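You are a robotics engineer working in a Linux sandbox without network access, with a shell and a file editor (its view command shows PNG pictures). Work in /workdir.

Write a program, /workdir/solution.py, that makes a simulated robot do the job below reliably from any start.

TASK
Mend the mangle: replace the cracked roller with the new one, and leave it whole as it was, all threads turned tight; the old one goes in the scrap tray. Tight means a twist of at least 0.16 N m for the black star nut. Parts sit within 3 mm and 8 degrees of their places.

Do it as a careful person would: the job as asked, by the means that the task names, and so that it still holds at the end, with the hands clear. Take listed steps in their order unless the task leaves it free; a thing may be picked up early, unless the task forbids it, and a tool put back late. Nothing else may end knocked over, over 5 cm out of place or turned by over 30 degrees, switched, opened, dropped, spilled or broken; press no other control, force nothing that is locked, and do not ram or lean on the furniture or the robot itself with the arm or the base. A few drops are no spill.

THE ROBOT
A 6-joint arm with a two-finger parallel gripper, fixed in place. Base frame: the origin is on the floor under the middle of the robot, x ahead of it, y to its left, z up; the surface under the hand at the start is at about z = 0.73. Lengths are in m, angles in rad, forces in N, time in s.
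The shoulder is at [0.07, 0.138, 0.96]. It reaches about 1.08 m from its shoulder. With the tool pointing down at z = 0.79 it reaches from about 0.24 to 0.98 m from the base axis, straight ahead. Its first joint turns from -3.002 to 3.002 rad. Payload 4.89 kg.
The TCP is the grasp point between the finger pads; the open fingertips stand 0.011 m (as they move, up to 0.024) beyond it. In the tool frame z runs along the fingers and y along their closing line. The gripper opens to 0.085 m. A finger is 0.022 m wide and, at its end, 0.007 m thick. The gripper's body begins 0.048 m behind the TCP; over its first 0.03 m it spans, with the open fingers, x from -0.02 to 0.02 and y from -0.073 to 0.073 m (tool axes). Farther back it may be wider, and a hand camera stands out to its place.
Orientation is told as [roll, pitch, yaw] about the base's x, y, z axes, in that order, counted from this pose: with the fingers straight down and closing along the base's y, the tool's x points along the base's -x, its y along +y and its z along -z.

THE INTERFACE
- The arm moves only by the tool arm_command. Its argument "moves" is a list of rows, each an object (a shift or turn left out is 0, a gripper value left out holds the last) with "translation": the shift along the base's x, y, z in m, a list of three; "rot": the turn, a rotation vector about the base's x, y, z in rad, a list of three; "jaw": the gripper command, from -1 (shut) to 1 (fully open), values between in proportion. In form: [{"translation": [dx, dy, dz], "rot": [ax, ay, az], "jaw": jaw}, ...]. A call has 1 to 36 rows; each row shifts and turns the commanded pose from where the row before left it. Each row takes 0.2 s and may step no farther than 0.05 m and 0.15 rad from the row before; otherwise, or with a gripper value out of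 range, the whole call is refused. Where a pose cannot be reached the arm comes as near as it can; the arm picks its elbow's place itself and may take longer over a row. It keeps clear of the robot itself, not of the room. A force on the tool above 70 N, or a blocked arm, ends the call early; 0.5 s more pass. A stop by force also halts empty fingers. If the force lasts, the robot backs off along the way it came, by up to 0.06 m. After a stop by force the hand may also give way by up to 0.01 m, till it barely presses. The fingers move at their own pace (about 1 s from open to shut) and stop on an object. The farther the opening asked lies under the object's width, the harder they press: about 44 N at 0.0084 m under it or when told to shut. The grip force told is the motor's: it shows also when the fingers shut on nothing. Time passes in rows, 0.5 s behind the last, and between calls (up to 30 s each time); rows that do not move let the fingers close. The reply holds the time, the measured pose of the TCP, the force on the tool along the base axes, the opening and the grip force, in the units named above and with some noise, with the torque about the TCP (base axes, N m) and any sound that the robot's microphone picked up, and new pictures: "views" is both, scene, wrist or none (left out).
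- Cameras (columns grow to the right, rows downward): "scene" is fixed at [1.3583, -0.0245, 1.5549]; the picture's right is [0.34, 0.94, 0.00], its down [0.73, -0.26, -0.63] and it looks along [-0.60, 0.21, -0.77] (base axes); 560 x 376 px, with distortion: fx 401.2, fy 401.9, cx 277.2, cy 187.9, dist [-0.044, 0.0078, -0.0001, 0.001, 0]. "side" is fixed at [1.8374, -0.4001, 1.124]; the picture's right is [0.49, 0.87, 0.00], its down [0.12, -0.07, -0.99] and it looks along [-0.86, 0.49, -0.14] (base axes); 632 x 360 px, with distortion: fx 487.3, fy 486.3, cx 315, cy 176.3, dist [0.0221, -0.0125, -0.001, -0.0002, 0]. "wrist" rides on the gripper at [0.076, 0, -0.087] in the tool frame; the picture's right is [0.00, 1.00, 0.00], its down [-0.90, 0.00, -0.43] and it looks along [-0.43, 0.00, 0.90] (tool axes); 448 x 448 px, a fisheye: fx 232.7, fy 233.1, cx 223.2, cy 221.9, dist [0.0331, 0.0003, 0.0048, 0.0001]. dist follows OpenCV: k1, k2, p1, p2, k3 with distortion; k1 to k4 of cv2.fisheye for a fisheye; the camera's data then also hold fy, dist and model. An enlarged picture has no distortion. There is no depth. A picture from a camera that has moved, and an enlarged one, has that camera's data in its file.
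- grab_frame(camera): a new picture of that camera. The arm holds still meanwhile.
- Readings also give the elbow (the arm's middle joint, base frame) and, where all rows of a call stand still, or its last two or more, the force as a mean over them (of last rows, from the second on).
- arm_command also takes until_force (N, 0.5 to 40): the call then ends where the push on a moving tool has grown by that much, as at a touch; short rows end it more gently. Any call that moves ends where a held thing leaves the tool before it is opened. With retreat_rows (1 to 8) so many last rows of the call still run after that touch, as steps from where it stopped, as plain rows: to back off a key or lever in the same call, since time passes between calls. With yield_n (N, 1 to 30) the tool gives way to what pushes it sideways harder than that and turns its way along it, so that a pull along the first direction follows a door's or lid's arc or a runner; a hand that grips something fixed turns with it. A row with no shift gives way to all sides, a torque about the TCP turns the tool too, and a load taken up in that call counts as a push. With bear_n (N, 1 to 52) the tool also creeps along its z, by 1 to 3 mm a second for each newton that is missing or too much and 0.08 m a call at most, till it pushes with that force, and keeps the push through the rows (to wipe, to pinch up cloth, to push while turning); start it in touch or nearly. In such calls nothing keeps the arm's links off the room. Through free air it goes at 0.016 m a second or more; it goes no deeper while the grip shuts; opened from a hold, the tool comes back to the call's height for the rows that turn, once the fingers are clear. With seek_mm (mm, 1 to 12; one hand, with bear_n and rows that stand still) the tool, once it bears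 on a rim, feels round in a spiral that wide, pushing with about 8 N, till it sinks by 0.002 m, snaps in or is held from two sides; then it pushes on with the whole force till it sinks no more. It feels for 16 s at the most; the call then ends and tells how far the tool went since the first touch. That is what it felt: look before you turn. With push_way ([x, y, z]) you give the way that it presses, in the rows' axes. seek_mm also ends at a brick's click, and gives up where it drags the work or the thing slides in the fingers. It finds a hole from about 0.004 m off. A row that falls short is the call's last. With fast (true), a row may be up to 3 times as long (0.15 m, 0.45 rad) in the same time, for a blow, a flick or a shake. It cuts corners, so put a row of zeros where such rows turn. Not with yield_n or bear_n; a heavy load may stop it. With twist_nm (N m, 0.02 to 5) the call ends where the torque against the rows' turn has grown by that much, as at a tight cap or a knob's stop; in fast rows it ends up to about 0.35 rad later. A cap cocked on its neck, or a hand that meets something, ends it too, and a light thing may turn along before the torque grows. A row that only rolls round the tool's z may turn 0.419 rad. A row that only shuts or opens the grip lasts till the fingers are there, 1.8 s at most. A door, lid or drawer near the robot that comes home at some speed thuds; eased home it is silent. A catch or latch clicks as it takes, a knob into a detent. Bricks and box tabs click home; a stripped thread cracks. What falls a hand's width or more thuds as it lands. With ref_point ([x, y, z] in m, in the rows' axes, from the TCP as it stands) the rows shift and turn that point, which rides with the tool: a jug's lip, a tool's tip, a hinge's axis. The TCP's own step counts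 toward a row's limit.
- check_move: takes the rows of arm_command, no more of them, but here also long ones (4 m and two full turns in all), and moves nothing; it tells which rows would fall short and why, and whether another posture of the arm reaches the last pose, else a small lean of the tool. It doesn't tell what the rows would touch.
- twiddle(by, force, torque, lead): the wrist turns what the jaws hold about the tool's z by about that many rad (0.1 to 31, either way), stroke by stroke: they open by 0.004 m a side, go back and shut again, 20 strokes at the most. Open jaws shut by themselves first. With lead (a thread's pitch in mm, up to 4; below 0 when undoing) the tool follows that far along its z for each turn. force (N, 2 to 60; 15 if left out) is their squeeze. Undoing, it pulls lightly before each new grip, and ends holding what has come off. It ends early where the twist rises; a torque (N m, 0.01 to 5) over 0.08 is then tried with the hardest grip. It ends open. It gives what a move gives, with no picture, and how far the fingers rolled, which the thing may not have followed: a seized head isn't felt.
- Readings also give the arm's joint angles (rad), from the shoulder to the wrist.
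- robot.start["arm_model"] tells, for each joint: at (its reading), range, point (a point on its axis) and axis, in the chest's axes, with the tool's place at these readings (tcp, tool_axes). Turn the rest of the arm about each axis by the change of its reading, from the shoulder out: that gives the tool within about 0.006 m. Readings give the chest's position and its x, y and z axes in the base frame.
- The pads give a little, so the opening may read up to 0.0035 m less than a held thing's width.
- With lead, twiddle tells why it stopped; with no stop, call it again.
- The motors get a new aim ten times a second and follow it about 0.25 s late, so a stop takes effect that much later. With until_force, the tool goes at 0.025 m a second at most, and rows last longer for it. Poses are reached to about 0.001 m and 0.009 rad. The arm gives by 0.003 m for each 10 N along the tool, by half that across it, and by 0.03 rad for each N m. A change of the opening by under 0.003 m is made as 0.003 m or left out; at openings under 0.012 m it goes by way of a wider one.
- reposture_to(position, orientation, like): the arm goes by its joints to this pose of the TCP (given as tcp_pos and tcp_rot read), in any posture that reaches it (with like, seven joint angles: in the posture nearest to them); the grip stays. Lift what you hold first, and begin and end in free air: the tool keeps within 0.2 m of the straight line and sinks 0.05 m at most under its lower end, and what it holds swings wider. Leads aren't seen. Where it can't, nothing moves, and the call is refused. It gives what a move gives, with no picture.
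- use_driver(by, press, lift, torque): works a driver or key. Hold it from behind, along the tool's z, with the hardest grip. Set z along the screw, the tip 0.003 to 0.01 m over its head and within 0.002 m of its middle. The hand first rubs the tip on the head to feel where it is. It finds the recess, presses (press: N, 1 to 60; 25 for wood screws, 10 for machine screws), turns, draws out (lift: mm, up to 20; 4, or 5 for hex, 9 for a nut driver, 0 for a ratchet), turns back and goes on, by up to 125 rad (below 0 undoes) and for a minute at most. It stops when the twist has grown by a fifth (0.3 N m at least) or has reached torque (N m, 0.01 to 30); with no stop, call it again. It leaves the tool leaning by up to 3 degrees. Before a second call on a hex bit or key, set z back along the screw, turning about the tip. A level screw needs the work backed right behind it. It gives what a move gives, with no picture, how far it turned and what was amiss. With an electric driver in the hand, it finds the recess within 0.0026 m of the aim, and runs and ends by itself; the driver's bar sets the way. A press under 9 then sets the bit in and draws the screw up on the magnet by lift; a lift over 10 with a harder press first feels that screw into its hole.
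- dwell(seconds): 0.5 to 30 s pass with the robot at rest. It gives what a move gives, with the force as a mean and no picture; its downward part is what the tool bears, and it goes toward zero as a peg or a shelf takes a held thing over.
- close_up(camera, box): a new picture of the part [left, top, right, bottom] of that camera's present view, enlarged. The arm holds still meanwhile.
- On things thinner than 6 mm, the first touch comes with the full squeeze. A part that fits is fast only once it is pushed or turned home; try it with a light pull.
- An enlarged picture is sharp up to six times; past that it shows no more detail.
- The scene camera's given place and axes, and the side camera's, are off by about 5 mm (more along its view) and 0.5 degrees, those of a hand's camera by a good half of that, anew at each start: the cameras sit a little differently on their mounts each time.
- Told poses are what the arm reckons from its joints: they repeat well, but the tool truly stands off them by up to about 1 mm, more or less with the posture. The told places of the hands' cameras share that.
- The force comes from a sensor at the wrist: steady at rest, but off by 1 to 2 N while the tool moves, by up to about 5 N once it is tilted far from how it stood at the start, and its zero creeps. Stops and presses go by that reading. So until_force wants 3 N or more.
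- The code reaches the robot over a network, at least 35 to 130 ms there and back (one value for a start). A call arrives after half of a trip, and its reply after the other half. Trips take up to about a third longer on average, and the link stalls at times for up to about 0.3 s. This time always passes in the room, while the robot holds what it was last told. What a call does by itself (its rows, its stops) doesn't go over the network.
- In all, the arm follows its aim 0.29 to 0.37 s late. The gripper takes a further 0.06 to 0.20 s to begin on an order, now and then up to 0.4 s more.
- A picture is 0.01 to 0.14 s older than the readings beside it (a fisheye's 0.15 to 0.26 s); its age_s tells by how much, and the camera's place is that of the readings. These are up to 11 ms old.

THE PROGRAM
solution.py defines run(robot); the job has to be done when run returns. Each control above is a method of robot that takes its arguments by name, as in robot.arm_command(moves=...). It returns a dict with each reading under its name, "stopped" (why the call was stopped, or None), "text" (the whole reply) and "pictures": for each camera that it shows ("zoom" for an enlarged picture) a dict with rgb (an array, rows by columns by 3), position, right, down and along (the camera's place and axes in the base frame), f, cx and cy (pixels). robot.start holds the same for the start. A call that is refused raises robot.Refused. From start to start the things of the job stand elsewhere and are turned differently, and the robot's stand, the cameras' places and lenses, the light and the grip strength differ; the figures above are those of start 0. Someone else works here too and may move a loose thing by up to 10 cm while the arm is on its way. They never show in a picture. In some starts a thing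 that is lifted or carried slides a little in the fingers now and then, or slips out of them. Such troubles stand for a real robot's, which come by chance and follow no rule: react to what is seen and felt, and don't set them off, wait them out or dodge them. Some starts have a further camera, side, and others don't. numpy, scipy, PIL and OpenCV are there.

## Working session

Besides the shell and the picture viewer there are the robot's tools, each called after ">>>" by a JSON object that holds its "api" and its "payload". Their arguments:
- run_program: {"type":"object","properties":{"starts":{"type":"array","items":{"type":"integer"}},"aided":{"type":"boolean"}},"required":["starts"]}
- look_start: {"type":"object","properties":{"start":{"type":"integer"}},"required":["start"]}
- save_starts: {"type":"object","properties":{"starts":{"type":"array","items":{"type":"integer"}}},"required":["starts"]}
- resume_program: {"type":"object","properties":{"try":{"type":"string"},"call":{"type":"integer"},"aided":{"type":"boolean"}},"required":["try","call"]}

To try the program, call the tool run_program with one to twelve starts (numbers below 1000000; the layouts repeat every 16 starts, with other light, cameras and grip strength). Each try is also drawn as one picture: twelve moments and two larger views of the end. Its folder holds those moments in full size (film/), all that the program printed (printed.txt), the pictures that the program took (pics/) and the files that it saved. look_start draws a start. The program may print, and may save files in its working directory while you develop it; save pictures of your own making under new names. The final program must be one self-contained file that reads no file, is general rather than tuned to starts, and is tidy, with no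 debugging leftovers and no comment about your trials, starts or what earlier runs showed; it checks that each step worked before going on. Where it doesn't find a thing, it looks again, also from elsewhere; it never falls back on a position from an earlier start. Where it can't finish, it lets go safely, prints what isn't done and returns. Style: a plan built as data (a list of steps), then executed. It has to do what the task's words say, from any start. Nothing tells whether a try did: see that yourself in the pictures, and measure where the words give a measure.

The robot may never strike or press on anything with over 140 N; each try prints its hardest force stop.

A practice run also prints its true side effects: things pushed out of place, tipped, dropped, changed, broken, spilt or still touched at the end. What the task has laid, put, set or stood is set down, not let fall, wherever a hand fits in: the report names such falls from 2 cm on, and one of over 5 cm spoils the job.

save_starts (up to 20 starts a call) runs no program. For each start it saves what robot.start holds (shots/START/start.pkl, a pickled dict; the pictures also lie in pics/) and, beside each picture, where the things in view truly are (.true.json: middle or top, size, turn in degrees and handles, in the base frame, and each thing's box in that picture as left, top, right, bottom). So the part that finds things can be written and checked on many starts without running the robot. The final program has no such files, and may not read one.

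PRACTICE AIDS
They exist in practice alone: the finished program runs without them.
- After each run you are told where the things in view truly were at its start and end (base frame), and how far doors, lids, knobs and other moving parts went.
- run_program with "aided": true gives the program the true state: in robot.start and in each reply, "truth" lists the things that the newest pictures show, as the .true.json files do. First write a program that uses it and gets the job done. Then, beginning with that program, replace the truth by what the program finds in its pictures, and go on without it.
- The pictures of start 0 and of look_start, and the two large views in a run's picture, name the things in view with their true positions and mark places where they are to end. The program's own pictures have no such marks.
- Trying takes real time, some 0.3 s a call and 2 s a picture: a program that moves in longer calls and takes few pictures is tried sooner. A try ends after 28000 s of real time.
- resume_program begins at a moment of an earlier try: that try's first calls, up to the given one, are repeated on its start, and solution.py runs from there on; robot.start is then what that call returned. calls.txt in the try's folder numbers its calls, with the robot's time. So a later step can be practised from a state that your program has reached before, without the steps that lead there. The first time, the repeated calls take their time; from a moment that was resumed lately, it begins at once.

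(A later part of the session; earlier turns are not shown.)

```bash
cd /workdir/dev; cat p1_model.py p2_vision.py
```

```text
"""Mends the mangle: takes it apart, scraps the cracked roller, fits the new one and closes it up again.

Things are found by matching their shapes to the pictures. The job itself is the list PLAN at the end.
Lengths are in m, angles in rad. The hand's frame has z up, y along the closing line and the camera at -x.
"""
import copy

import cv2
import numpy as np
from scipy import ndimage
from scipy.spatial import ConvexHull
from scipy.spatial.transform import Rotation

X, Y, Z = np.eye(3)
TABLE = 0.73


# ---------------------------------------------------------------- geometry

def turn(vector):
    return Rotation.from_rotvec(vector).as_matrix()


def rotvec(matrix):
    return Rotation.from_matrix(matrix).as_rotvec()


def norm(v):
    return np.linalg.norm(v, axis=-1)


def unit(v):
    return v / np.maximum(norm(v), 1e-12)[..., None]


def wrap(angle, period=2 * np.pi):
    return (angle + period / 2) % period - period / 2


def ramp(value, low, high):
    return np.clip((value - low) / (high - low), 0, 1)


def swing(a, b):
    """The shortest turn, as a rotation vector, from direction a to direction b."""
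    axis = np.cross(a, b)
    return unit(axis) * np.arctan2(norm(axis), a @ b)


class Pose:
    """A place p with axes R."""

    def __init__(self, p=(0, 0, 0), R=None):
        self.p = np.array(p, float)
        self.R = np.eye(3) if R is None else np.array(R, float)

    @staticmethod
    def flat(p, yaw):
        return Pose(p, turn(yaw * Z))

    @property
    def lean(self):
        return swing(Z, self.R[:, 2])

    @property
    def yaw(self):
        level = turn(-self.lean) @ self.R
        return np.arctan2(level[1, 0], level[0, 0])

    def __call__(self, points):
        return np.asarray(points) @ self.R.T + self.p

    def __mul__(self, other):
        return Pose(self(other.p), self.R @ other.R)

    def __add__(self, shift):
        return Pose(self.p + shift, self.R)

    def inv(self):
        return Pose(-self.R.T @ self.p, self.R.T)

    def nudged(self, change):
        """Shifted by change[:3] and turned by change[3:], both in its own axes."""
        return self * Pose(change[:3], turn(change[3:]))

    def at_height(self, z):
        return Pose([self.p[0], self.p[1], z], self.R)


def circle(centre, axis, radius, n=24):
    axis = unit(np.array(axis, float))
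    u = unit(np.cross(Y if abs(axis[1]) < 0.9 else X, axis))
    angles = np.arange(n)[:, None] * 2 * np.pi / n
    return np.array(centre) + np.reshape(radius, (-1, 1)) * (np.cos(angles) * u + np.sin(angles) * np.cross(axis, u))


class Shape:
    """A rigid thing made of coloured convex pieces: what it hides and which edges it shows."""

    def __init__(self, spacing=0.002):
        self.spacing = spacing
        self.pieces, self.rods = [], []
        self.corners, self.points, self.tangents = np.zeros((3, 0, 3))

    def spread(self, a, b):
        n = max(1, round(norm(b - a) / self.spacing))
        return a + (np.arange(n)[:, None] + 0.5) / n * (b - a)

    def line(self, a, b):
        points = self.spread(a, b)
        self.points = np.vstack([self.points, points])
        self.tangents = np.vstack([self.tangents, np.tile(unit(b - a), (len(points), 1))])

    def loop(self, corners):
        for a, b in zip(corners, np.roll(corners, -1, 0)):
            self.line(a, b)
        return self

    def piece(self, corners, colour=None):
        self.pieces.append((np.unique(ConvexHull(corners).equations.round(6), axis=0), colour))
        self.corners = np.vstack([self.corners, corners])
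        return self

    def prism(self, outline, lift, colour=None, edges=True):
        outline = np.array(outline, float)
        if edges:
            self.loop(outline).loop(outline + lift)
            for corner in outline:
                self.line(corner, corner + lift)
        return self.piece(np.vstack([outline, outline + lift]), colour)

    def box(self, xs, ys, zs, colour=None, edges=True):
        foot = [(xs[i], ys[j], zs[0]) for i, j in ((0, 0), (1, 0), (1, 1), (0, 1))]
        return self.prism(foot, (zs[1] - zs[0]) * Z, colour, edges)

    def rod(self, a, b, radius, colour=None, rims=(0, 1), edges=True):
        ends = np.array([a, b], float)
        circles = [circle(end, ends[1] - ends[0], radius) for end in ends]
        if edges:
            self.rods.append((*ends, radius))
            for k in rims:
                self.loop(circles[k])
        return self.piece(np.vstack(circles), colour)

    def joined(self, others):
        """One shape of this one and of (shape, pose) pairs."""
        whole = Shape(self.spacing)
        for shape, pose in [(self, Pose())] + list(others):
            whole.corners = np.vstack([whole.corners, pose(shape.corners)])
            whole.points = np.vstack([whole.points, pose(shape.points)])
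            whole.tangents = np.vstack([whole.tangents, shape.tangents @ pose.R.T])
            whole.rods += [(pose(a), pose(b), radius) for a, b, radius in shape.rods]
            for planes, colour in shape.pieces:
                normals = planes[:, :3] @ pose.R.T
                whole.pieces.append((np.c_[normals, planes[:, 3] - normals @ pose.p], colour))
        return whole

    def edges(self, eye):
        """Edge points and their directions, with the outlines of the round pieces as seen from eye."""
        points, tangents = [self.points], [self.tangents]
        for a, b, radius in self.rods:
            axis, spine = unit(b - a), self.spread(a, b)
            out = (eye - a) - ((eye - a) @ axis) * axis
            cos = radius / max(norm(out), radius)
            for side in (-1, 1):
                points.append(spine + radius * (cos * unit(out) + side * np.sqrt(1 - cos ** 2) * np.cross(axis, unit(out))))
                tangents.append(np.tile(axis, (len(spine), 1)))
        return np.vstack(points), np.vstack(tangents)

    def hits(self, eye, points, slack=0.0):
        """For each piece, at which share of the way from eye to each point it is met (inf: not at all)."""
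        shares = []
        for planes, _ in self.pieces:
            rate = (points - eye) @ planes[:, :3].T
            rate[np.abs(rate) < 1e-12] = 1e-12
            crossing = -(planes[:, :3] @ eye + planes[:, 3] + slack) / rate
            enter = np.maximum(np.where(rate < 0, crossing, 0).max(1), 0)
            leave = np.minimum(np.where(rate > 0, crossing, 1).min(1), 1)
            shares.append(np.where(enter < leave, enter, np.inf))
        return np.array(shares)

    def hides(self, eye, points):
        return np.isfinite(self.hits(eye, points, 0.0003)).any(0)

    def gap(self, points):
        """About how near the nearest of the points comes."""
        return min((points @ planes[:, :3].T + planes[:, 3]).max(1).min() for planes, _ in self.pieces)


def both(value):
    return -value, value


# ---------------------------------------------------------------- the mangle's parts and the hand

STUD_X, STUD_TOP, CHEEK_X = 0.12, 0.1296, 0.095
PITCH = 0.00125
FREE_RUN = 0.008  # a nut rests on the start of its thread this far above its seat


def frame_shape():
    """The frame; its origin is on the table under the bar's middle. Room for the crank is kept at both ends."""
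    shape = Shape(0.003).box(both(0.1341), both(0.0541), (0, 0.0123), 'green')
    cheek = ((0.0107, 0.0123), (0.0428, 0.0123), (0.0225, 0.08), (0.0145, 0.08), (0.0107, 0.0747))
    for end in (-1, 1):
        for side in (-1, 1):
            shape.prism([(end * 0.0882, side * y, z) for y, z in cheek], end * 0.0138 * X, 'green')
        shape.box(sorted((end * 0.088, end * 0.128)), both(0.011), (0.0123, 0.047), 'green', edges=False)
        shape.rod((end * STUD_X, 0, 0.05), (end * STUD_X, 0, STUD_TOP - 0.001), 0.0039, rims=())
        shape.loop(circle((end * STUD_X, 0, STUD_TOP), Z, 0.003))
        shape.rod((end * 0.138, 0, 0.03), (end * 0.148, 0, 0.03), 0.028, edges=False)
        shape.rod((end * 0.148, 0, 0.03), (end * 0.18, 0, 0.03), 0.02, edges=False)
    return shape.rod((-0.08, 0, 0.0294), (0.08, 0, 0.0294), 0.015, 'cream')


def bar_shape():
    shape = Shape().box(both(0.1351), both(0.014), both(0.006), 'wood')
    for end in (-1, 1):
        shape.loop(circle((end * STUD_X, 0, 0.006), Z, 0.0045))
    return shape


def nut_shape():
    radii = 0.01386 + 0.00113 * np.cos(np.arange(48) * np.pi / 4)
    shape = Shape().rod(-0.008 * Z, 0.008 * Z, 0.0128, 'black', edges=False)
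    for face in (-0.008 * Z, 0.008 * Z):
        shape.loop(circle(face, Z, radii, 48)).loop(circle(face, Z, radii[::2] * 0.328))
    return shape


def block_shape():
    shape = Shape(0.001).box(both(0.0077), both(0.01), (-0.013, 0.0126), 'wood')
    for end in (-1, 1):
        shape.box(sorted((end * 0.0077, end * 0.0116)), both(0.016), (-0.0062, 0.0126), 'wood')
    return shape


def roller_shape(colour):
    shape = Shape().rod(-0.0799 * X, 0.0799 * X, 0.0148, colour)
    for end in (-X, X):
        shape.rod(0.0799 * end, 0.0868 * end, 0.0123, rims=(1,)).rod(0.0868 * end, 0.1036 * end, 0.0091, 'wood', rims=(1,))
    return shape


def tray_shape():
    shape = Shape(0.004).box(both(0.12), both(0.045), (0, 0.004), 'pale', edges=False)
    arc = np.radians([0, 30, 60, 90])
    for radius in (0.0115, 0.015):
        shape.loop(np.array([(sx * 0.11 + radius * np.cos(a), sy * 0.035 + radius * np.sin(a), 0.03)
                             for k, (sx, sy) in enumerate(((1, 1), (-1, 1), (-1, -1), (1, -1))) for a in arc + k * np.pi / 2]))
    shape.corners = np.vstack([shape.corners, shape.points])
    return shape


def fingertip(width):
    """How far the fingertips stand below the TCP at this opening."""
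    return np.interp(width, [0.0, 0.03, 0.05, 0.07, 0.085], [0.024, 0.023, 0.021, 0.0163, 0.011])


def hand_shape(width, camera=False):
    tip, half = -fingertip(width), width / 2
    shape = Shape().box(both(0.03), both(0.045), (0.054, 0.16), edges=False)
    if camera:
        shape.box((-0.105, -0.03), both(0.025), (0.06, 0.13), edges=False)
    link = [(half + 0.002, tip + 0.034), (half + 0.034, tip + 0.034), (0.075, 0.07), (0.06, 0.1), (0.004, 0.1), (0.004, 0.07)]
    for side in (-1, 1):
        shape.box(both(0.0125), sorted((side * (half - 0.0003), side * (half + 0.011))), (tip - 0.0015, tip + 0.04), edges=False)
        shape.prism([(-0.021, side * y, z) for y, z in link], 0.042 * X, edges=False)
    return shape


FRAME, BAR, NUT, BLOCK, TRAY = frame_shape(), bar_shape(), nut_shape(), block_shape(), tray_shape()
OLD_ROLLER, NEW_ROLLER = roller_shape('wood'), roller_shape('cream')
CRADLE = Shape(0.003).box(both(0.115), both(0.035), (0, 0.005), 'sage')


# ---------------------------------------------------------------- pictures

class View:
    """One picture with its camera. fix corrects the camera's told place; blockers are (shape, pose) pairs in the way."""

    def __init__(self, picture, fix=np.zeros(6), blockers=()):
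        self.rgb = cv2.GaussianBlur(np.asarray(picture['rgb'], np.float32), (0, 0), 0.8)
        axes = np.array([picture['right'], picture['down'], picture['along']]).T
        self.told = Pose(picture['position'], Rotation.from_matrix(axes).as_matrix())
        self.camera = self.told.nudged(fix)
        self.focal = np.array([picture['f'], picture.get('fy', picture['f'])])
        self.centre = np.array([picture['cx'], picture['cy']])
        self.dist = picture.get('dist')
        self.fisheye = picture.get('model') == 'fisheye'
        self.blockers = list(blockers)
        self.grey = np.array([100.0, 102.0, 104.0])

    def correct(self, fix):
        self.camera = self.told.nudged(fix)

    def past(self, blockers):
        """The same view with more things in the way."""
        view = copy.copy(self)
        view.blockers = self.blockers + list(blockers)
        return view

    def project(self, points, camera=None):
        v = (camera or self.camera).inv()(points)
        if self.fisheye:
            out = np.maximum(np.hypot(v[..., 0], v[..., 1]), 1e-9)
            angle = np.minimum(np.arctan2(out, v[..., 2]), 1.5)
            xy = v[..., :2] * (angle * np.polyval([*self.dist[::-1], 1], angle ** 2) / out)[..., None]
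        else:
            xy = np.clip(v[..., :2] / np.maximum(v[..., 2:], 1e-3), -1.5, 1.5)
            if self.dist is not None:
                k1, k2, p1, p2, k3 = self.dist
                x, y = xy[..., 0], xy[..., 1]
                s = x * x + y * y
                gain = np.polyval([k3, k2, k1, 1], s)
                xy = np.stack([x * gain + 2 * p1 * x * y + p2 * (s + 2 * x * x),
                               y * gain + p1 * (s + 2 * y * y) + 2 * p2 * x * y], -1)
        return xy * self.focal + self.centre

    def sees(self, points, others=()):
        uv = self.project(points)
        size = np.array(self.rgb.shape[1::-1])
        seen = ((uv >= 2) & (uv <= size - 3)).all(-1)
        if self.fisheye:
            seen &= norm(uv - self.centre) < 0.56 * size[0]
        for shape, pose in list(others) + self.blockers:
            if seen.any():
                seen[seen] = ~shape.hides(pose.inv()(self.camera.p), pose.inv()(points[seen]))
        return seen

    def sample(self, uv):
        uv = np.asarray(uv, np.float32).reshape(len(uv), -1, 2)
        return cv2.remap(self.rgb, uv[..., 0], uv[..., 1], cv2.INTER_LINEAR, borderMode=cv2.BORDER_REPLICATE)

    def balance(self, table_points, others=()):
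        """Takes the bare table's colour as the measure for all colours in this picture."""
        seen = table_points[self.sees(table_points, others)]
        if len(seen) >= 10:
            self.grey = np.median(self.sample(self.project(seen))[:, 0], axis=0)

    def likeness(self, rgb, colour):
        """How well pixels suit a named colour, from 0 to 1."""
        red, green, blue = np.moveaxis(np.log((rgb + 8) / (self.grey + 8)), -1, 0).astype(np.float32)
        warm, verdant, light = red - blue, green - (red + blue) / 2, (red + green + blue) / 3
        neutral = ramp(np.hypot(warm / 1.8, verdant), 0.13, 0.07)
        if colour == 'green':
            return ramp(verdant, 0.08, 0.2) * ramp(green - red, 0.08, 0.2)
        if colour == 'wood':
            return ramp(warm, 0.35, 0.55) * ramp(green - red, 0.0, -0.1)
        if colour == 'cream':
            return ramp(light, 0.1, 0.4) * ramp(warm, 0.0, 0.12) * ramp(warm, 0.65, 0.5)
        if colour == 'sage':
            return ramp(verdant, 0.04, 0.09) * ramp(light, -0.3, 0.0)
        if colour == 'black':
            return ramp(light, 0.15, -0.5) * ramp(np.hypot(warm / 1.8, verdant), 0.3, 0.15)
        if colour == 'pale':
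            return ramp(light, -0.2, 0.3) * ramp(np.hypot(warm / 1.8, verdant), 0.25, 0.15)
        return neutral * ramp(light, -1.4, -0.9) * ramp(light, 0.75, 0.5)

    def top_view(self, grid, z):
        """The picture laid out on a level grid at height z, and where on it there is something to see."""
        points = np.dstack([grid, np.full(grid.shape[:2], z)])
        coarse = points[::3, ::3]
        seen = self.sees(coarse.reshape(-1, 3)).reshape(coarse.shape[:2])
        seen = ndimage.binary_erosion(seen, border_value=1).repeat(3, 0).repeat(3, 1)[:len(grid), :grid.shape[1]]
        return self.sample(self.project(points)), seen

    def trace(self, shape, pose, reach, others=()):
        """For each visible edge point of the shape: the picture's edge within reach (m) of it, and how clear it is."""
        points, tangents = shape.edges(pose.inv()(self.camera.p))
        world = pose(points)
        uv = self.project(world)
        along = (self.project(world + 1e-4 * tangents @ pose.R.T) - uv) / 1e-4
        scale = self.focal[0] / norm(world - self.camera.p)
        keep = self.sees(world, [(shape, pose)] + list(others)) & (norm(along) > 0.25 * scale)
        if keep.sum() < 8:
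            return None
        uv, along, scale = uv[keep], unit(along[keep]), scale[keep]
        across = along[:, ::-1] * [1, -1]
        span = np.maximum(reach * scale, 1.5)
        steps = np.arange(-np.ceil(span.max()) - 1.5, np.ceil(span.max()) + 1.6, 0.5)
        line = uv[:, None] + steps[:, None] * across[:, None]
        profile = sum(self.sample(line + k * along[:, None]) for k in (-1.2, 0, 1.2)) / 3
        slope = norm(profile[:, 2:] - profile[:, :-2]) / np.sqrt(profile[:, 1:-1].mean(2) / 100 + 0.15)
        before, peak, after = slope[:, :-2], slope[:, 1:-1], slope[:, 2:]
        offset = steps[2:-2] + 0.25 * (after - before) / np.maximum(2 * peak - before - after, 1e-6)
        clear = peak ** 2 / (peak ** 2 + 36)
        merit = np.where((peak >= before) & (peak > after) & (np.abs(offset) <= span[:, None]),
                         clear * np.sqrt(peak) * np.exp(-1.5 * np.minimum(offset / span[:, None], 9) ** 2), 0)
        best = np.arange(len(uv)), merit.argmax(1)
        shift = np.where(merit[best] > 0, offset[best], 0)
        return dict(points=points[keep], across=across, found=uv + shift[:, None] * across, shift=shift,
                    clear=np.where(merit[best] > 0, clear[best], 0), span=span, lengthwise=np.abs(tangents[keep, 0]) > 0.7)

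    def agreement(self, shape, pose, others=(), strict=True):
        """The share of the shape's visible edges that the picture bears out; if strict, both along and across the shape."""
        edges = self.trace(shape, pose, 0.001, others)
        if edges is None:
            return 0.0
        borne = edges['clear'] * np.exp(-(edges['shift'] / edges['span']) ** 2)
        kinds = (borne[edges['lengthwise']], borne[~edges['lengthwise']]) if strict else (borne,)
        return float(min(kind.sum() / max(len(kind), 12) for kind in kinds))


ON_TABLE = np.array([0.02, 0.02, 1e-5, 1e-5, 1e-5, 0.2])


def fit(views, shape, pose, slack=ON_TABLE, reach=0.004, others=(), fix=None):
    """Moves a shape, by about slack at most, till its edges lie on those in the views.

    others are (shape, pose) pairs that move with it and may hide it. Given the hand camera's
    correction fix, it refines that as well. Returns the pose and the correction.
    """
    free = 6 if fix is None else 12
    x = np.r_[np.zeros(6), np.zeros(6) if fix is None else fix]
    prior = 1 / np.r_[slack, [0.003] * 3, [0.008] * 3][:free] ** 2
    for span in np.r_[np.geomspace(reach, 0.0008, 6), 0.0008, 0.0008]:
        now = pose.nudged(x[:6])
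        rows, misses, weights, scales = [], [], [], []
        for view in views:
            if fix is not None:
                view.correct(x[6:])
            edges = view.trace(shape, now, span, [(other, now * place) for other, place in others])
            if edges is None:
                continue

            def miss(y, view=view, edges=edges):
                camera = view.camera if fix is None else view.told.nudged(y[6:])
                uv = view.project(pose.nudged(y[:6])(edges['points']), camera)
                return ((uv - edges['found']) * edges['across']).sum(1)

            misses.append(miss(x))
            rows.append(np.stack([(miss(x + 1e-6 * e) - misses[-1]) / 1e-6 for e in np.eye(12)[:free]], 1))
            weights.append(edges['clear'])
            scales.append(edges['span'] / 2)
        if not rows:
            break
        J, r, w, scale = np.vstack(rows), *map(np.concatenate, (misses, weights, scales))
        step = np.zeros(free)
        for _ in range(6):
            weighted = J.T * (0.1 * w / (1 + ((r + J @ step) / scale) ** 2) / scale ** 2)
            step = -np.linalg.solve(weighted @ J + np.diag(prior), weighted @ r + prior * x[:free])
        x[:free] += step
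    return pose.nudged(x[:6]), x[6:]


def level_grid(centre, radius, cell):
    steps = np.arange(-round(radius / cell), round(radius / cell) + 1) * cell
    return np.dstack(np.meshgrid(centre[0] + steps, centre[1] + steps, indexing='ij'))


def thin(items, count):
    return items[np.unique(np.linspace(0, len(items) - 1, count).astype(int))] if len(items) else items


def stencil(shape, cell):
    """What the shape shows from above: rows of (feature, point, weight), where a feature is 'edge' or a colour."""
    eye = 50 * Z
    points, tangents = shape.edges(eye)
    shown = thin(np.flatnonzero(~shape.hides(eye, points) & (np.abs(tangents[:, 2]) < 0.3)), 110)
    marks = [('edge', points[k], np.exp(2j * np.arctan2(tangents[k, 0], -tangents[k, 1])) / len(shown)) for k in shown]
    size = np.abs(shape.corners[:, :2]).max()
    grid = level_grid((0, 0), size * 1.1 + 5 * cell + 0.006, max(cell, size / 40))
    floor = np.dstack([grid, np.full(grid.shape[:2], shape.corners[:, 2].min())]).reshape(-1, 3)
    shares = shape.hits(eye, floor - 0.001 * Z)
    covered = np.isfinite(shares).any(0)
    colours = np.array([colour or '' for _, colour in shape.pieces])[shares.argmin(0)]
    painted = np.unique(colours[covered & (colours != '')])
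    for colour in painted:
        own = thin(np.flatnonzero(covered & (colours == colour)), 37)
        marks += [(colour, eye + shares[:, k].min() * (floor[k] - eye), 0.6 / len(own) / len(painted)) for k in own]
    gap = ndimage.distance_transform_edt(~covered.reshape(grid.shape[:2])).ravel() * max(cell, size / 40)
    ring = thin(np.flatnonzero((gap > 0.1 * size + cell) & (gap <= 0.1 * size + 4 * cell + 0.004)), 37)
    return marks + [('table', floor[k], 0.4 / len(ring)) for k in ring]


def search(view, shape, z, centre, radius, cell, yaws, allowed=None, count=4):
    """The likeliest level poses of a shape with its origin at height z and at an allowed place, as (score, pose) pairs."""
    marks = stencil(shape, cell)
    rim = int(max(norm(point[:2]) for _, point, _ in marks) / cell) + 2
    grid = level_grid(centre, radius + rim * cell, cell)
    layer = max(2 * cell, 0.003)
    top = max(point[2] for _, point, _ in marks)
    marks = [(feature, round((top - point[2]) / layer), point, weight) for feature, point, weight in marks]
    pictures = {level: view.top_view(grid, z + top - level * layer) for level in {mark[1] for mark in marks}}
    maps = {}
    for feature, level in {mark[:2] for mark in marks}:
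        rgb, seen = pictures[level]
        if feature == 'edge':
            slope = (cv2.Sobel(rgb, -1, 0, 1) + 1j * cv2.Sobel(rgb, -1, 1, 0)) / 8
            double = (slope ** 2).sum(2) / (rgb.mean(2) / 100 + 0.15)
            maps[feature, level] = (double / (np.abs(double) + 16) * seen).astype(np.complex64)
        else:
            maps[feature, level] = np.where(seen, view.likeness(rgb, feature), 0.3).astype(np.float32)
    n = len(grid) - 2 * rim
    best, best_yaw = np.full((n, n), -np.inf), np.zeros((n, n))
    for yaw in yaws:
        score, spin = np.zeros((n, n), np.float32), turn(yaw * Z)
        for feature, level, point, weight in marks:
            i, j = np.round(spin[:2] @ point / cell).astype(int) + rim
            patch = maps[feature, level][i:i + n, j:j + n]
            score += (patch * np.complex64(np.conj(weight * np.exp(2j * yaw)))).real if feature == 'edge' else patch * weight
        best_yaw[score > best] = yaw
        best = np.maximum(best, score)
    peaks = best == ndimage.maximum_filter(best, 2 * max(3, rim // 3) + 1)
    peaks = np.argwhere(peaks & allowed(grid[rim:-rim, rim:-rim]) if allowed else peaks)
    peaks = sorted(map(tuple, peaks), key=lambda k: -best[k])[:count]
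    return [(float(best[i, j]), Pose.flat([*grid[i + rim, j + rim], z], best_yaw[i, j])) for i, j in peaks]
```

```bash
cd /workdir/dev; cat p3_arm.py; cat tail.py build.sh x_survey.py x_tight.py
```

```text
# ---------------------------------------------------------------- the arm

SHOULDER = np.array([0.06, 0.0, 0.96])
LONGEST = 0.805  # the most that the arm is stretched, from shoulder to wrist
SPIN = 2.8  # how far the wrist is rolled to either side
TRAVEL = 0.905  # at this height the hand and its load clear the mangle


class Trouble(Exception):
    """Something did not work out; the step is tried anew."""


def posture(hand):
    """The way that the arm points and how far it is stretched when the hand has this pose."""
    wrist = hand(0.242 * Z) - SHOULDER
    heading = np.arctan2(wrist[1], wrist[0]) - np.arcsin(min(0.134 / norm(wrist[:2]), 1))
    side = turn(heading * Z) @ Y
    return heading, norm(wrist - 0.134 * side - 0.1 * unit(np.cross(side, hand.R[:, 2])))


def spin_of(hand):
    return wrap(posture(hand)[0] - hand.yaw)


def upright(place, spin):
    return Pose.flat(place, posture(Pose(place))[0] - spin)


def within_reach(hand, pivot=None):
    """The hand's pose, leaned outward about pivot as little as the arm's length needs."""
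    pivot = Pose(hand.p if pivot is None else pivot)
    side = turn(posture(hand)[0] * Z) @ Y
    for angle in np.arange(0, 0.6, 0.01):
        leaned = Pose(pivot.p, turn(-angle * side)) * pivot.inv() * hand
        if posture(leaned)[1] <= LONGEST:
            return leaned
    raise Trouble('the place is out of reach')


def outward(place):
    return unit((place - SHOULDER) * [1, 1, 0])


def radius_of(place):
    return norm(place[..., :2] - SHOULDER[:2])


class Arm:
    """Moves the hand to poses. hand is its measured pose, aim the pose that it was last sent to."""

    def __init__(self, robot):
        self.robot = robot
        self.read(robot.start)
        self.aim = self.hand

    def read(self, reply):
        self.hand = Pose(reply['tcp_pos'], Rotation.from_euler('xyz', reply['tcp_rot']).as_matrix())
        self.width, self.spin = reply['gripper_width'], reply['joint angles'][-1]
        self.force, self.twist = np.array(reply['wrist_force']), reply['moment'][2]
        self.stopped = reply['stopped']

    def send(self, rows, **options):
        """Runs rows and tells whether all of them ran."""
        for first in range(0, len(rows), 36):
            batch = rows[first:first + 36]
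            self.reply = self.robot.arm_command(moves=batch, **options)
            self.read(self.reply)
            for row in batch:
                self.aim = Pose(self.aim.p + row.get('translation', 0), turn(row.get('rot', 0 * Z)) @ self.aim.R)
            if self.stopped:
                self.aim = self.hand
                return False
        return True

    def rows(self, poses, step, swivel=0.14):
        rows, last = [], self.aim
        for pose in poses:
            shift, spin = pose.p - last.p, rotvec(pose.R @ last.R.T)
            count = int(np.ceil(max(norm(shift) / step, norm(spin) / swivel, 1e-6)))
            rows += [dict(translation=(shift / count).tolist(), rot=(spin / count).tolist())] * count
            last = pose
        return rows

    def go(self, *poses, step=0.04):
        """Moves through free air."""
        if not self.send(self.rows(poses, step)):
            raise Trouble(f'the arm was stopped ({self.stopped})')
        miss = np.r_[self.hand.p - self.aim.p, rotvec(self.hand.R @ self.aim.R.T)]
        share = 0.3 if norm(miss[:3]) < 0.003 and norm(miss[3:]) < 0.03 else 1
        self.aim = Pose(self.aim.p + share * miss[:3], turn(share * miss[3:]) @ self.aim.R)

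    def travel(self, goal, height=TRAVEL):
        """Goes up, across and down to goal, with the wrist kept inside its range."""
        start, path = self.aim, []
        spins = self.spin, spin_of(goal)
        if norm((goal.p - start.p)[:2]) > 0.008 or abs(spins[1] - spins[0]) > 0.08:
            a, b = (pose.at_height(max(pose.p[2], height)) for pose in (start, goal))
            swivel = posture(b)[0] - spins[1] - posture(a)[0] + spins[0]
            count = int(np.ceil(max(norm(b.p - a.p) / 0.038, abs(swivel) / 0.125, 1)))
            for share in np.linspace(0, 1, count + 1)[int(start.p[2] >= height - 0.002):]:
                place = Pose(a.p + share * (b.p - a.p), turn(a.lean + share * (b.lean - a.lean)))
                path.append(within_reach(place * Pose.flat(0 * Z, posture(place)[0] - np.interp(share, (0, 1), spins))))
        self.go(*path, *([] if path and goal.p[2] >= height else [goal]))

    def feel(self, goal, force=6, step=0.003):
        """Creeps toward goal and tells whether it met something on the way."""
        return not self.send(self.rows([goal], step), until_force=force)

    def rise(self, height=TRAVEL):
        if self.aim.p[2] < height:
            self.go(within_reach(self.aim.at_height(height)))

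    def jaws(self, width):
        self.send([dict(jaw=float(np.clip(width / 0.0425 - 1, -1, 1)))])

    def roll(self, spin, lead=0.0, step=0.4, **options):
        """Rolls the wrist to spin, following a thread of this lead, and tells whether it got there."""
        angle = self.spin - spin
        count = int(np.ceil(max(abs(angle) / step, 1e-6)))
        row = dict(rot=(self.aim.R[:, 2] * angle / count).tolist(), translation=[0, 0, lead * angle / count / (2 * np.pi)])
        return self.send([row] * count, **options)

    def picture(self):
        self.send([dict(translation=[0, 0, 0])], views='wrist')
        return self.reply['pictures']['wrist']


# ================= DEV ONLY =================
import pickle, time, traceback
np.set_printoptions(precision=1, suppress=True, linewidth=170)
LOG = []
import builtins; TRACE = []
def print(*a, **k):
    line = ' '.join(map(str, a)); TRACE.append(line)
    if (line.startswith('  ') and not line.startswith('   ') and not line.startswith('  [call') and not line.startswith('  fix')) or line[:1] in 'NT' or globals().get('VERBOSE'): builtins.print(line)
class Rec:
    def __init__(s, robot):
        s.r = robot; s.start = robot.start; s.Refused = robot.Refused; s.truth = robot.start.get('truth'); s.t = 0; LOG.append(('start', {}, robot.start))
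    def __getattr__(s, name):
        def call(**k):
            r = getattr(s.r, name)(**k); LOG.append((name, k, r)); s.t = r.get('t', s.t)
            if r.get('pictures'): s.truth = r.get('truth')
            if r.get('stopped') or r.get('sound'): print('      #%d t%.0f STOP %s %s F%s z%.4f' % (len(LOG) - 1, s.t, (r.get('stopped') or '')[:90], r.get('sound', ''), r.get('wrist_force'), r['tcp_pos'][2]))
            return r
        return call
TN = {'mangle': 'mangle', 'scrap tray': 'scrap tray', 'spring bar': 'wooden spring bar', 'cracked roller': 'cracked roller', 'new roller': 'new roller', 'block': 'pressure block', 'nut': 'black star nut'}
def err(job, thing):
    tr = getattr(job.robot, 'truth', None)
    if not tr or thing.pose is None: return ''
    n = [v for k, v in TN.items() if thing.name.endswith(k)][0]
    c = [t for t in tr if t['name'] == n and 'centre' in t]
    if not c: return '(no truth)'
    t = min(c, key=lambda t: norm(np.array(t['centre']) - thing.pose.p)); p = thing.pose.p
    if n == 'mangle': p = p + 0.023 * np.array([np.cos(np.radians(t['yaw'])), np.sin(np.radians(t['yaw'])), 0]) + 0.065 * Z
    return 'ERR %s yaw %.1f tilt %s' % ((p - t['centre']) * 1000, np.degrees(wrap(thing.pose.yaw - np.radians(t['yaw']), thing.period)), t.get('tilt'))
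AG = []; MS = []
_ag = View.agreement
def ag(s, *a, **k):
    AG.append(_ag(s, *a, **k)); return AG[-1]
View.agreement = ag
_match = Workplace.match
def match(s, views, thing, *a):
    r = _match(s, views, thing, *a); MS.append((thing, *r)); return r
Workplace.match = match
def ps(p): return 'None' if p is None else '%s y%.1f l%s' % (p.p * 1000, np.degrees(p.yaw), np.degrees(p.lean[:2]))
_spot = Workplace.spot
def spot(s, view, thing, radius=0.15):
    t0 = time.time(); n = len(MS); r = _spot(s, view, thing, radius)
    ms = sorted([m[1:] for m in MS[n:] if m[0] is thing], key=lambda m: -m[0]) or [(0, Pose())]
    rival = max([m[0] for m in ms if norm(m[1].p - ms[0][1].p) > 0.008], default=0)
    print('    #%d spot %s %s %.2f/%.2f n%d %s %s %.1fs' % (len(LOG) - 1, thing.name, 'ok' if r else 'MISSED', ms[0][0], rival, len(ms), ps(thing.pose), err(s, thing), time.time() - t0)); return r
Workplace.spot = spot
_held = Workplace.see_held
def see_held(s, view):
    n = len(AG); h = s.hold
    try: _held(s, view)
    finally: print('    #%d held %s %.2f n%d %s moved %s %s' % (len(LOG) - 1, s.held.name, max(AG[n:]), len(AG) - n, ps(s.hold), (s.hold.p - h.p) * 1000, err(s, s.held)))
Workplace.see_held = see_held
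_roll = Arm.roll
def roll(s, spin, lead=0.0, step=0.4, **k):
    r = _roll(s, spin, lead, step, **k)
    if s.width < 0.034: print('      #%d roll q6 %.3f p %s F %s Mz %.2f w %.1f' % (len(LOG) - 1, s.spin, s.hand.p * 1000, s.force, s.twist, s.width * 1000))
    return r
Arm.roll = roll
_attempt = attempt
def attempt(job, step, names):
    global JOB
    JOB = job; print('  [call %d, t %.0f, real %.0f]' % (len(LOG) - 1, job.robot.t, time.time() - T0))
    r = _attempt(job, step, names)
    if step is Job.survey: print('  fix', job.fix * 1000, ps(job.frame.pose), err(job, job.frame))
    return r
_run = run
def run(robot):
    global T0
    T0 = time.time(); robot = Rec(robot)
    try:
        _run(robot)
        if 'extra' in globals(): extra(JOB)
    except Exception: print(traceback.format_exc())
    finally:
        print('  [end call %d, t %.0f, real %.0f]' % (len(LOG) - 1, robot.t, time.time() - T0))
        if not globals().get('VERBOSE'): open('trace.txt', 'w').write('\n'.join(TRACE) + '\n'); pickle.dump([(n, k, {**{a: b for a, b in r.items() if a != 'text'}, 'pictures': {c: {a: b for a, b in p.items() if a != 'rgb'} for c, p in r.get('pictures', {}).items()}}) for n, k, r in LOG], open('log.pkl', 'wb'))
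#!/bin/bash
# build.sh            -> final solution.py ; build.sh dev [extra.py] -> with logging
cd /workdir
cat dev/p1_model.py dev/p2_vision.py dev/p3_arm.py dev/p4_job.py > solution.py
if [ "$1" = dev ]; then cat dev/tail.py $2 >> solution.py; fi
python3 -m py_compile solution.py && wc -l solution.py
PLAN[3:] = []
def extra(job):
    arm = job.arm
    if not all(n.seated for n in job.nuts) or not job.new.seated: return
    for k, nut in enumerate(job.nuts):
        if radius_of(nut.pose.p) > 0.885: continue
        job.grasp(nut, 0); print('    EXTRA breakaway', nut.name)
        for i in range(25): arm.roll(arm.spin - (0.01 if i < 10 else 0.1))
        print('    EXTRA tighten on')
        for i in range(50):
            arm.roll(arm.spin + 0.1)
            if arm.spin > 2.7: job.regrip(nut, -2.0)
        job.release(); arm.rise()
```

```bash
cd /workdir/dev; sed -n 1,380p p4_job.py
```

```text
# ---------------------------------------------------------------- the things and where they are

SEEN = 0.35  # the least agreement at which a thing counts as seen
CELL = 0.005  # of the table's map
HIGH = 1.06  # the hand's height for an overview


class Thing:
    """Something on the table. heights: where its origin may lie over the table; period: the turn that leaves it alike."""

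    def __init__(self, name, shape, heights=(0.0,), period=np.pi, slack=ON_TABLE):
        self.name, self.shape, self.heights, self.period, self.slack = name, shape, heights, period, slack
        self.size = np.abs(shape.corners).max()
        self.phases = np.arange(4) * period / 4 if shape is NUT else [0]
        self.pose, self.seated = None, False

    def alike(self, pose):
        return [pose * Pose.flat(0 * Z, yaw) for yaw in np.arange(0, 6.28, self.period)]

    def off(self, a, b):
        """How far its ends lie apart in two poses."""
        return norm(a.p - b.p) + self.size * (norm(a.lean - b.lean) + (self.shape is not NUT) * abs(wrap(a.yaw - b.yaw, np.pi)))


class Part(Thing):
    """seat: its place in the frame; grip: the TCP from its middle; depth: how far it is lifted to come clear."""

    def __init__(self, name, shape, heights, seat, grip, width, depth, period=np.pi):
        super().__init__(name, shape, heights, period, np.array([0.01, 0.01, 0.001, 0.03, 0.03, 0.2]))
        self.seat, self.grip, self.width, self.depth = Pose(seat), np.array(grip), width, depth
        self.seated = shape is not NEW_ROLLER


class Workplace:
    """Keeps track of the things and of the free table by the cameras."""

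    def __init__(self, robot):
        self.robot, self.arm = robot, Arm(robot)
        self.frame, self.tray, self.cradle = Thing('mangle', FRAME), Thing('scrap tray', TRAY), Thing('cradle', CRADLE)
        self.bar = Part('spring bar', BAR, (0.006,), (0, 0, 0.102), (-0.012, 0, 0.02), 0.028, 0.039)
        self.old, self.new = (Part(name, shape, heights, (0, 0, 0.06), (0, 0, 0.0135), 0.0296, 0.037) for name, shape, heights in
                              (('cracked roller', OLD_ROLLER, (0.015, 0.019)), ('new roller', NEW_ROLLER, (0.027, 0.015))))
        ends = (('first', -1), ('second', 1))
        self.blocks = [Part(f'{name} block', BLOCK, (0.013,), (end * CHEEK_X, 0, 0.0826), (0, 0, 0.0265), 0.032, 0.017) for name, end in ends]
        self.nuts = [Part(f'{name} nut', NUT, (0.008,), (end * STUD_X, 0, 0.1158), (0, 0, 0.019), 0.0296, 0.027, np.pi / 3) for name, end in ends]
        self.parts = [self.bar, self.old, self.new, *self.blocks, *self.nuts]
        self.things = {thing.name: thing for thing in (self.frame, self.tray, self.cradle, *self.parts)}
        self.held = self.hold = None
        self.fix = np.zeros(6)
        self.grid = self.table = self.home = None
        self.far_views = [View(robot.start['pictures']['wrist'], blockers=[(hand_shape(self.arm.width), self.arm.hand)])]

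    def known(self, *without):
        return [(thing.shape, thing.pose) for thing in self.things.values() if thing.pose and thing not in without]

    def mangle(self):
        return [self.frame] + [part for part in self.parts if part.seated]

    def riders(self):
        return [(part.shape, self.frame.pose.inv() * part.pose if part.pose else part.seat) for part in self.mangle()[1:]]

    def put(self, thing, pose):
        """Notes a thing's pose, and that of what goes with it."""
        if thing is self.frame:
            for part, (_, place) in zip(self.mangle()[1:], self.riders()):
                part.pose = pose * place
        elif thing is self.new and not thing.seated and abs(pose.p[2] - TABLE - thing.heights[0]) < 0.004:
            self.cradle.pose = Pose.flat(pose.at_height(TABLE).p, pose.yaw)
        thing.pose = pose

    def look(self):
        """A view from the hand's camera; it also tells how the held part lies in the fingers."""
        view = View(self.arm.picture(), self.fix, [(hand_shape(self.arm.width), self.arm.hand)])
        self.mind_grip()
        self.balance(view)
        if self.held:
            self.see_held(view)
        return view

    def balance(self, view):
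        bare = circle(self.frame.pose.p, Z, 0.16, 60)[:, :2] if self.table is None else self.grid[::4, ::4][self.table[::4, ::4]]
        view.balance(np.c_[bare, np.full(len(bare), TABLE)], self.known())

    def mind_grip(self):
        """Follows the held part with the hand, and notices when it is gone."""
        part = self.held
        if part:
            part.pose = self.arm.hand * self.hold
            if self.arm.width < part.width - 0.005:
                self.held = None
                part.pose = Pose.flat(part.pose.at_height(TABLE + part.heights[-1]).p, part.pose.yaw)
                raise Trouble(f'the {part.name} has slipped out')

    def see_held(self, view):
        part, hand = self.held, self.arm.hand
        slides = [(0, 0, 0)] + [(x, z, pitch) for x in (0, -0.005, 0.005, -0.01, 0.01) for z in (0, -0.005) for pitch in (0, -0.15, 0.15)]
        found = []
        for x, z, pitch in slides:
            slack = np.array([0.004, 0.0005, 0.004, 0.01, 0.1, 0.01]) if found else np.array([0.001, 0.0005, 0.0005, 0.01, 0.02, 0.01])
            slack[5] += 0.2 * (part.shape is NUT)
            for phase in part.phases:
                lie = Pose(R=self.hold.R @ turn(phase * Z))
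                shape = Shape().joined([(part.shape, lie)])
                pose, _ = fit([view], shape, hand * Pose(self.hold.p + [x, 0, z], turn(pitch * Y)), slack)
                found.append((view.agreement(shape, pose), pose * lie))
            score, pose = max(found, key=lambda match: match[0])
            if score > SEEN + 0.15:
                break
        if score < SEEN:
            raise Trouble(f'the {part.name} is not seen in the fingers')
        part.pose, self.hold = pose, hand.inv() * pose

    def match(self, views, thing, guess, reach):
        """The thing's pose fitted from a guess, and its score: of several views, two must bear it out."""
        riders = self.riders() if thing is self.frame else []
        pose, _ = fit(views, thing.shape, guess, thing.slack * ([0.1, 0.1, 1, 1, 1, 1] if thing.seated else 1), reach, riders)
        if any(other is not thing and other.shape is thing.shape and other.pose and norm(other.pose.p - pose.p) < 0.02 for other in self.parts):
            return 0.0, pose
        riders = [(shape, pose * place) for shape, place in riders]
        return sorted(view.agreement(thing.shape, pose, riders, not thing.seated) for view in views)[-2:][0], pose

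    def guesses(self, view, thing, centre, radius):
        shape = thing.shape.joined(self.riders()) if thing is self.frame else thing.shape
        cell = np.clip(thing.size / 40, 0.0015, 0.004) * (2 if radius > 0.3 else 1)
        yaws = np.linspace(0, thing.period, int(thing.period / min(1.6 * cell / thing.size, 0.2)), endpoint=False)
        allowed = None if self.table is None else self.on_table
        return [guess for height in thing.heights for guess in search(view, shape, TABLE + height, centre, radius, cell, yaws, allowed)]

    def spot(self, views, thing, radius=0.15):
        """Matches a thing where it was last, or else within radius of there, and tells whether it was seen."""
        if thing.seated and not self.spot(views, self.frame, radius):
            return False
        last = (self.frame.pose * thing.seat).at_height(thing.pose.p[2]) if thing.seated else thing.pose
        views = [view.past(self.known(*(self.mangle() if thing is self.frame else [thing]))) for view in views]
        found = [self.match(views, thing, last * Pose.flat(0 * Z, phase), 0.004) for phase in thing.phases] if last else []
        if not thing.seated and not any(score > SEEN + 0.15 for score, _ in found):
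            guesses = [guess for view in views for guess in self.guesses(view, thing, (last or self.frame.pose).p, radius)]
            found += [self.match(views, thing, guess, 0.008) for _, guess in sorted(guesses, key=lambda guess: -guess[0])[:10]]
        score, pose = max(found, key=lambda match: match[0], default=(0, None))
        if score >= SEEN:
            self.put(thing, min(thing.alike(pose), key=lambda twin: abs(wrap(twin.yaw - (last or pose).yaw))))
        return score >= SEEN

    def overviews(self, place):
        """Views to all sides from high over a place."""
        views = []
        for spin in np.copysign(2.1, self.arm.spin) * np.array([1, 0, -1]):
            self.arm.travel(within_reach(upright([*place[:2], HIGH], spin)))
            views.append(self.look())
        return views

    def sweep(self, thing):
        """Looks for a lost thing from high over the mangle, then from over the middle of the table on either side."""
        middle = self.room([])(self.grid)
        places = self.grid[(middle > 0.75 * middle.max()) & (np.abs(radius_of(self.grid) - 0.64) < 0.2)]
        stands, views = [self.frame.pose.p[:2]], []
        for _ in range(3):
            views += self.overviews(stands[-1])
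            if self.spot(views, thing, 0.55):
                return
            if len(places):
                stands.append(places[np.min([norm(places - stand) for stand in stands], 0).argmax()])
        raise Trouble(f'the {thing.name} is not to be found')

    def find(self, thing, stand):
        """Goes to the pose stand(), which depends on the thing, till the thing is seen where that pose assumes it."""
        for _ in range(4):
            before = thing.pose
            self.arm.travel(stand())
            if not self.spot([self.look()], thing):
                self.sweep(thing)
            elif thing.off(before, thing.pose) < 0.008:
                return
        raise Trouble(f'the {thing.name} is not seen from near by')

    def covered(self, things, margin=0.0):
        """The map's cells under these (shape, pose) pairs."""
        cells = np.zeros(self.grid.shape[:2], np.uint8)
        for shape, pose in things:
            corners = np.round((pose(shape.corners)[:, 1::-1] - self.grid[0, 0, ::-1]) / CELL).astype(np.int32)
            cv2.fillConvexPoly(cells, cv2.convexHull(corners), 1)
        return ndimage.distance_transform_edt(cells == 0) * CELL <= margin if things else cells > 0

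    def map_table(self, views):
        """Notes the plain table round the mangle, with that under the known things."""
        self.grid = level_grid(self.frame.pose.p, 0.7, CELL)
        votes = 0
        for view in views:
            rgb, seen = view.past(self.known()).top_view(self.grid, TABLE)
            slope = norm(np.dstack(np.gradient(np.log(rgb + 8), axis=(0, 1))))
            plain = (view.likeness(rgb, 'table') > 0.5) & (slope < 0.12)
            votes = votes + np.where(plain, 1, -1) * (seen & (norm(self.grid - view.camera.p[:2]) < 0.65))
        bare = (votes > 0) | self.covered(self.known(), 0.02) | (votes == 0) & self.covered(self.known(), 0.05)
        patches, _ = ndimage.label(ndimage.binary_opening(bare, iterations=2))
        self.table = patches == patches[len(patches) // 2, len(patches) // 2]

    def on_table(self, places):
        planes = ConvexHull(self.grid[self.table]).equations
        return (places @ planes[:, :2].T + planes[:, 2]).max(-1) < 0.02

    def room(self, things):
        """A function that tells how far points are from these things and from the table's edge."""
        distance = ndimage.distance_transform_edt(np.pad(self.table & ~self.covered(things), 1)) * CELL

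        def clearance(points):
            cells = np.clip(np.round((points[..., :2] - self.grid[0, 0]) / CELL).astype(int) + 1, 0, len(distance) - 1)
            return distance[cells[..., 0], cells[..., 1]]
        return clearance

    def gap(self, hand, part):
        """How near the open hand in this pose comes to anything but the part."""
        others = [(shape, pose) for shape, pose in self.known(part, *self.mangle() * part.seated) if norm((pose.p - hand.p)[:2]) < 0.35]
        points = [pose(np.vstack([shape.corners, shape.edges(Z)[0]])) for shape, pose in others]
        return hand_shape(part.width + 0.018, camera=True).gap(hand.inv()(np.vstack(points))) if points else 1.0

    def handiest(self, hands, part, spin=None):
        """Of these poses of the hand, the one that has room and takes the least turning."""
        def cost(hand):
            own = spin_of(hand)
            return (abs(own - (self.arm.spin if spin is None else spin)) + 0.5 * abs(own) * (spin is None) + 100 * (abs(own) > SPIN)
                    + 500 * max(0.008 - self.gap(hand, part), 0) + 500 * max(posture(hand)[1] - LONGEST, 0))
        return min(hands, key=cost)


# ---------------------------------------------------------------- the steps

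TIGHT = 0.3  # N m, well over what counts as tight


class Job(Workplace):

    def find_mangle(self):
        """Takes hints from the fixed cameras and checks them with the hand's, from a safe distance."""
        arm, start, hints = self.arm, self.robot.start, []
        for name, picture in start['pictures'].items():
            if name != 'wrist':
                hints += self.guesses(View(picture), self.frame, SHOULDER + 0.3 * X, 1.0)[:2 if name == 'scene' else 1]
        places = [pose.p for _, pose in sorted(hints, key=lambda hint: -hint[0]) if 0.3 < radius_of(pose.p) < 1.1]
        places += [SHOULDER + turn(angle * Z) @ outward(arm.hand.p) * 0.7 for angle in (0, -0.6, 0.6, -1.2, 1.2)]
        height, inner = max(start['tcp_pos'][2], 1.02), radius_of(np.array(start['tcp_pos']))
        for place in places:
            spin = np.copysign(1.57, arm.spin)
            for radius, z in ((inner, height), (max(radius_of(place) - 0.25, 0.4), 1.02)):
                arm.travel(upright((SHOULDER + radius * outward(place)) * [1, 1, 0] + z * Z, spin))
            self.put(self.frame, Pose.flat([*place[:2], TABLE], 0))
            self.far_views.append(self.look())
            if self.spot(self.far_views[-1:], self.frame, 0.3):
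                for view in self.far_views:
                    self.balance(view)
                return
        raise Trouble('the mangle is not to be found')

    def survey(self):
        """Looks at the mangle from all round: that corrects the hand camera's told place and shows the free table."""
        views = self.overviews(self.frame.pose.p)
        for spin, end in zip(np.copysign(0.8, self.arm.spin) * np.array([3, 1, -1, -3]), (-1, 1, -1, 1)):
            place = self.frame.pose([0.06 * end, 0, TRAVEL - TABLE])
            self.arm.travel(within_reach(upright(place - max(radius_of(place) - 0.88, 0) * outward(place), spin)))
            views.append(self.look())
        places = [self.frame.pose.p for view in views if self.spot([view], self.frame)]
        if len(places) < 5:
            raise Trouble('the mangle is not seen from all round')
        pose, fix = fit(views, FRAME.joined(self.riders()), Pose(np.mean(places, 0), self.frame.pose.R), reach=0.012, fix=self.fix)
        pose, fix = fit(views, FRAME, pose, reach=0.003, others=self.riders(), fix=fix)
        self.put(self.frame, pose)
        if sum(view.agreement(FRAME, pose, self.known(self.frame)) < SEEN for view in views) > 1:
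            raise Trouble('the views of the mangle do not agree')
        self.fix, self.home = fix, pose
        for view in self.far_views:
            view.correct(fix)
        self.map_table(self.far_views + views)
        for thing in (self.new, self.tray):
            if not self.spot(self.far_views + views[:3], thing, 0.55):
                self.sweep(thing)
        self.map_table(self.far_views + views)

    def grasp(self, part, spin=None, grip=None):
        """Looks at a part and shuts the fingers on it."""
        arm = self.arm

        def hand():
            place = part.pose.p
            if part.shape is NUT and part.seated:
                return upright((self.frame.pose * part.seat).at_height(place[2]).p + part.grip, arm.spin)
            hands = [pose * Pose(part.grip if grip is None else grip) for pose in part.alike(Pose.flat(place, part.pose.yaw))]
            return self.handiest([within_reach(pose, place) for pose in hands], part, spin)

        arm.jaws(part.width + 0.018)
        self.find(part, lambda: within_reach(hand().at_height(TRAVEL)))
        if hand().p[2] < TRAVEL - 0.055:
            self.find(part, lambda: hand() + 0.032 * Z)
        if part.shape is NUT and part.seated:
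            arm.roll(spin)
        goal = hand()
        arm.go(goal + 0.03 * Z)
        if arm.feel(goal, 8, 0.005):
            raise Trouble(f'the fingers met something on their way to the {part.name}')
        arm.jaws(0)
        if abs(arm.width - part.width) > 0.003:
            raise Trouble(f'the fingers have not got the {part.name}')
        self.note_hold(part)

    def note_hold(self, part):
        """The fingers centre a part and square it up, all but its tilt between the pads."""
        hold = self.arm.hand.inv() * part.pose
        yaw = hold.yaw if part.shape is NUT else np.round(hold.yaw / np.pi) * np.pi
        self.held, self.hold = part, Pose(hold.p * [1, 0, 1], turn(hold.lean[1] * Y) @ turn(yaw * Z))

    def release(self, margin=0.016):
        part, self.held = self.held, None
        part.pose = self.arm.hand * self.hold
        self.arm.jaws(part.width + margin)

    def draw_out(self, part, force=15):
        """Lifts the held part off its seat, unless it sticks."""
        start = self.arm.aim
        if self.arm.feel(start + part.depth * Z, force, 0.004):
            self.mind_grip()
            self.arm.go(start)
            return False
        part.seated = False
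        return True

    def take(self, part):
        if self.held is not part:
            self.grasp(part)
        if part.seated and not self.draw_out(part):
            self.release()
            raise Trouble(f'the {part.name} sticks')
        self.arm.rise()

    def carrying(self, place):
        """The hand's pose that brings the held part to this place."""
        hands = [pose * self.hold.inv() for pose in self.held.alike(place)]
        return self.handiest(hands, self.held)

    def set_down(self, part, place, base=None, depth=0.04, play=0.0025):
        """Lowers the held part onto place(), which may depend on the thing base, and lets go once it lies there."""
        arm = self.arm
        for stand in (lambda hand: within_reach(hand.at_height(max(TRAVEL, hand.p[2] + depth))), lambda hand: hand + depth * Z):
            if base:
                self.find(base, lambda: stand(self.carrying(place())))
            else:
                arm.travel(stand(self.carrying(place())))
                self.look()
        goal = self.carrying(place())
        arm.go(goal + depth * Z)
        arm.feel(goal + -0.005 * Z)
        self.look()
        miss = place().inv() * part.pose
        if abs(miss.p[2]) + min(part.size, 0.1) * norm(miss.lean) / 2 > play:
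            raise Trouble(f'the {part.name} does not come down onto its place')
        self.release()
        part.seated = base is self.frame
        arm.go(arm.aim + 0.04 * Z)
        if not self.spot([self.look()], part) or part.off(part.pose, place()) > 4 * play:
            raise Trouble(f'the {part.name} has not stayed in its place')

    def free_spot(self, part, taken):
        """A place on the table near the mangle with room for the part and the fingers."""
        clearance, cells = self.room(taken), self.grid[::2, ::2].reshape(-1, 2)
        cells = cells[(clearance(cells) > 0.03) & (np.abs(radius_of(cells) - 0.64) < 0.23)]
        spine = np.linspace(-1, 1, 9)[:, None] * max(part.size - 0.016, 0) * X
        choices = []
        for swivel in np.radians(np.arange(-90, 90, 15) if part.size > 0.05 else [0]):
            yaw = self.frame.pose.yaw + swivel
            room = clearance(cells[:, None] + (spine @ turn(yaw * Z).T)[:, :2]).min(1)
            cost = norm(cells - (self.frame.pose * part.seat).p[:2]) + 0.05 * abs(swivel) + 15 * np.maximum(0.065 - room, 0)
            choices += [(cost[k], Pose.flat([*cells[k], TABLE + part.heights[0]], yaw)) for k in np.argsort(cost)[:8] if room[k] > 0.03]
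        if not choices:
            raise Trouble(f'there is no room on the table for the {part.name}')
        return min(choices, key=lambda choice: choice[0])[1]

    def lay_aside(self, part):
        self.take(part)
        taken = self.known(part)
        if self.bar.seated:
            taken.append((BAR, self.free_spot(self.bar, taken)))
```

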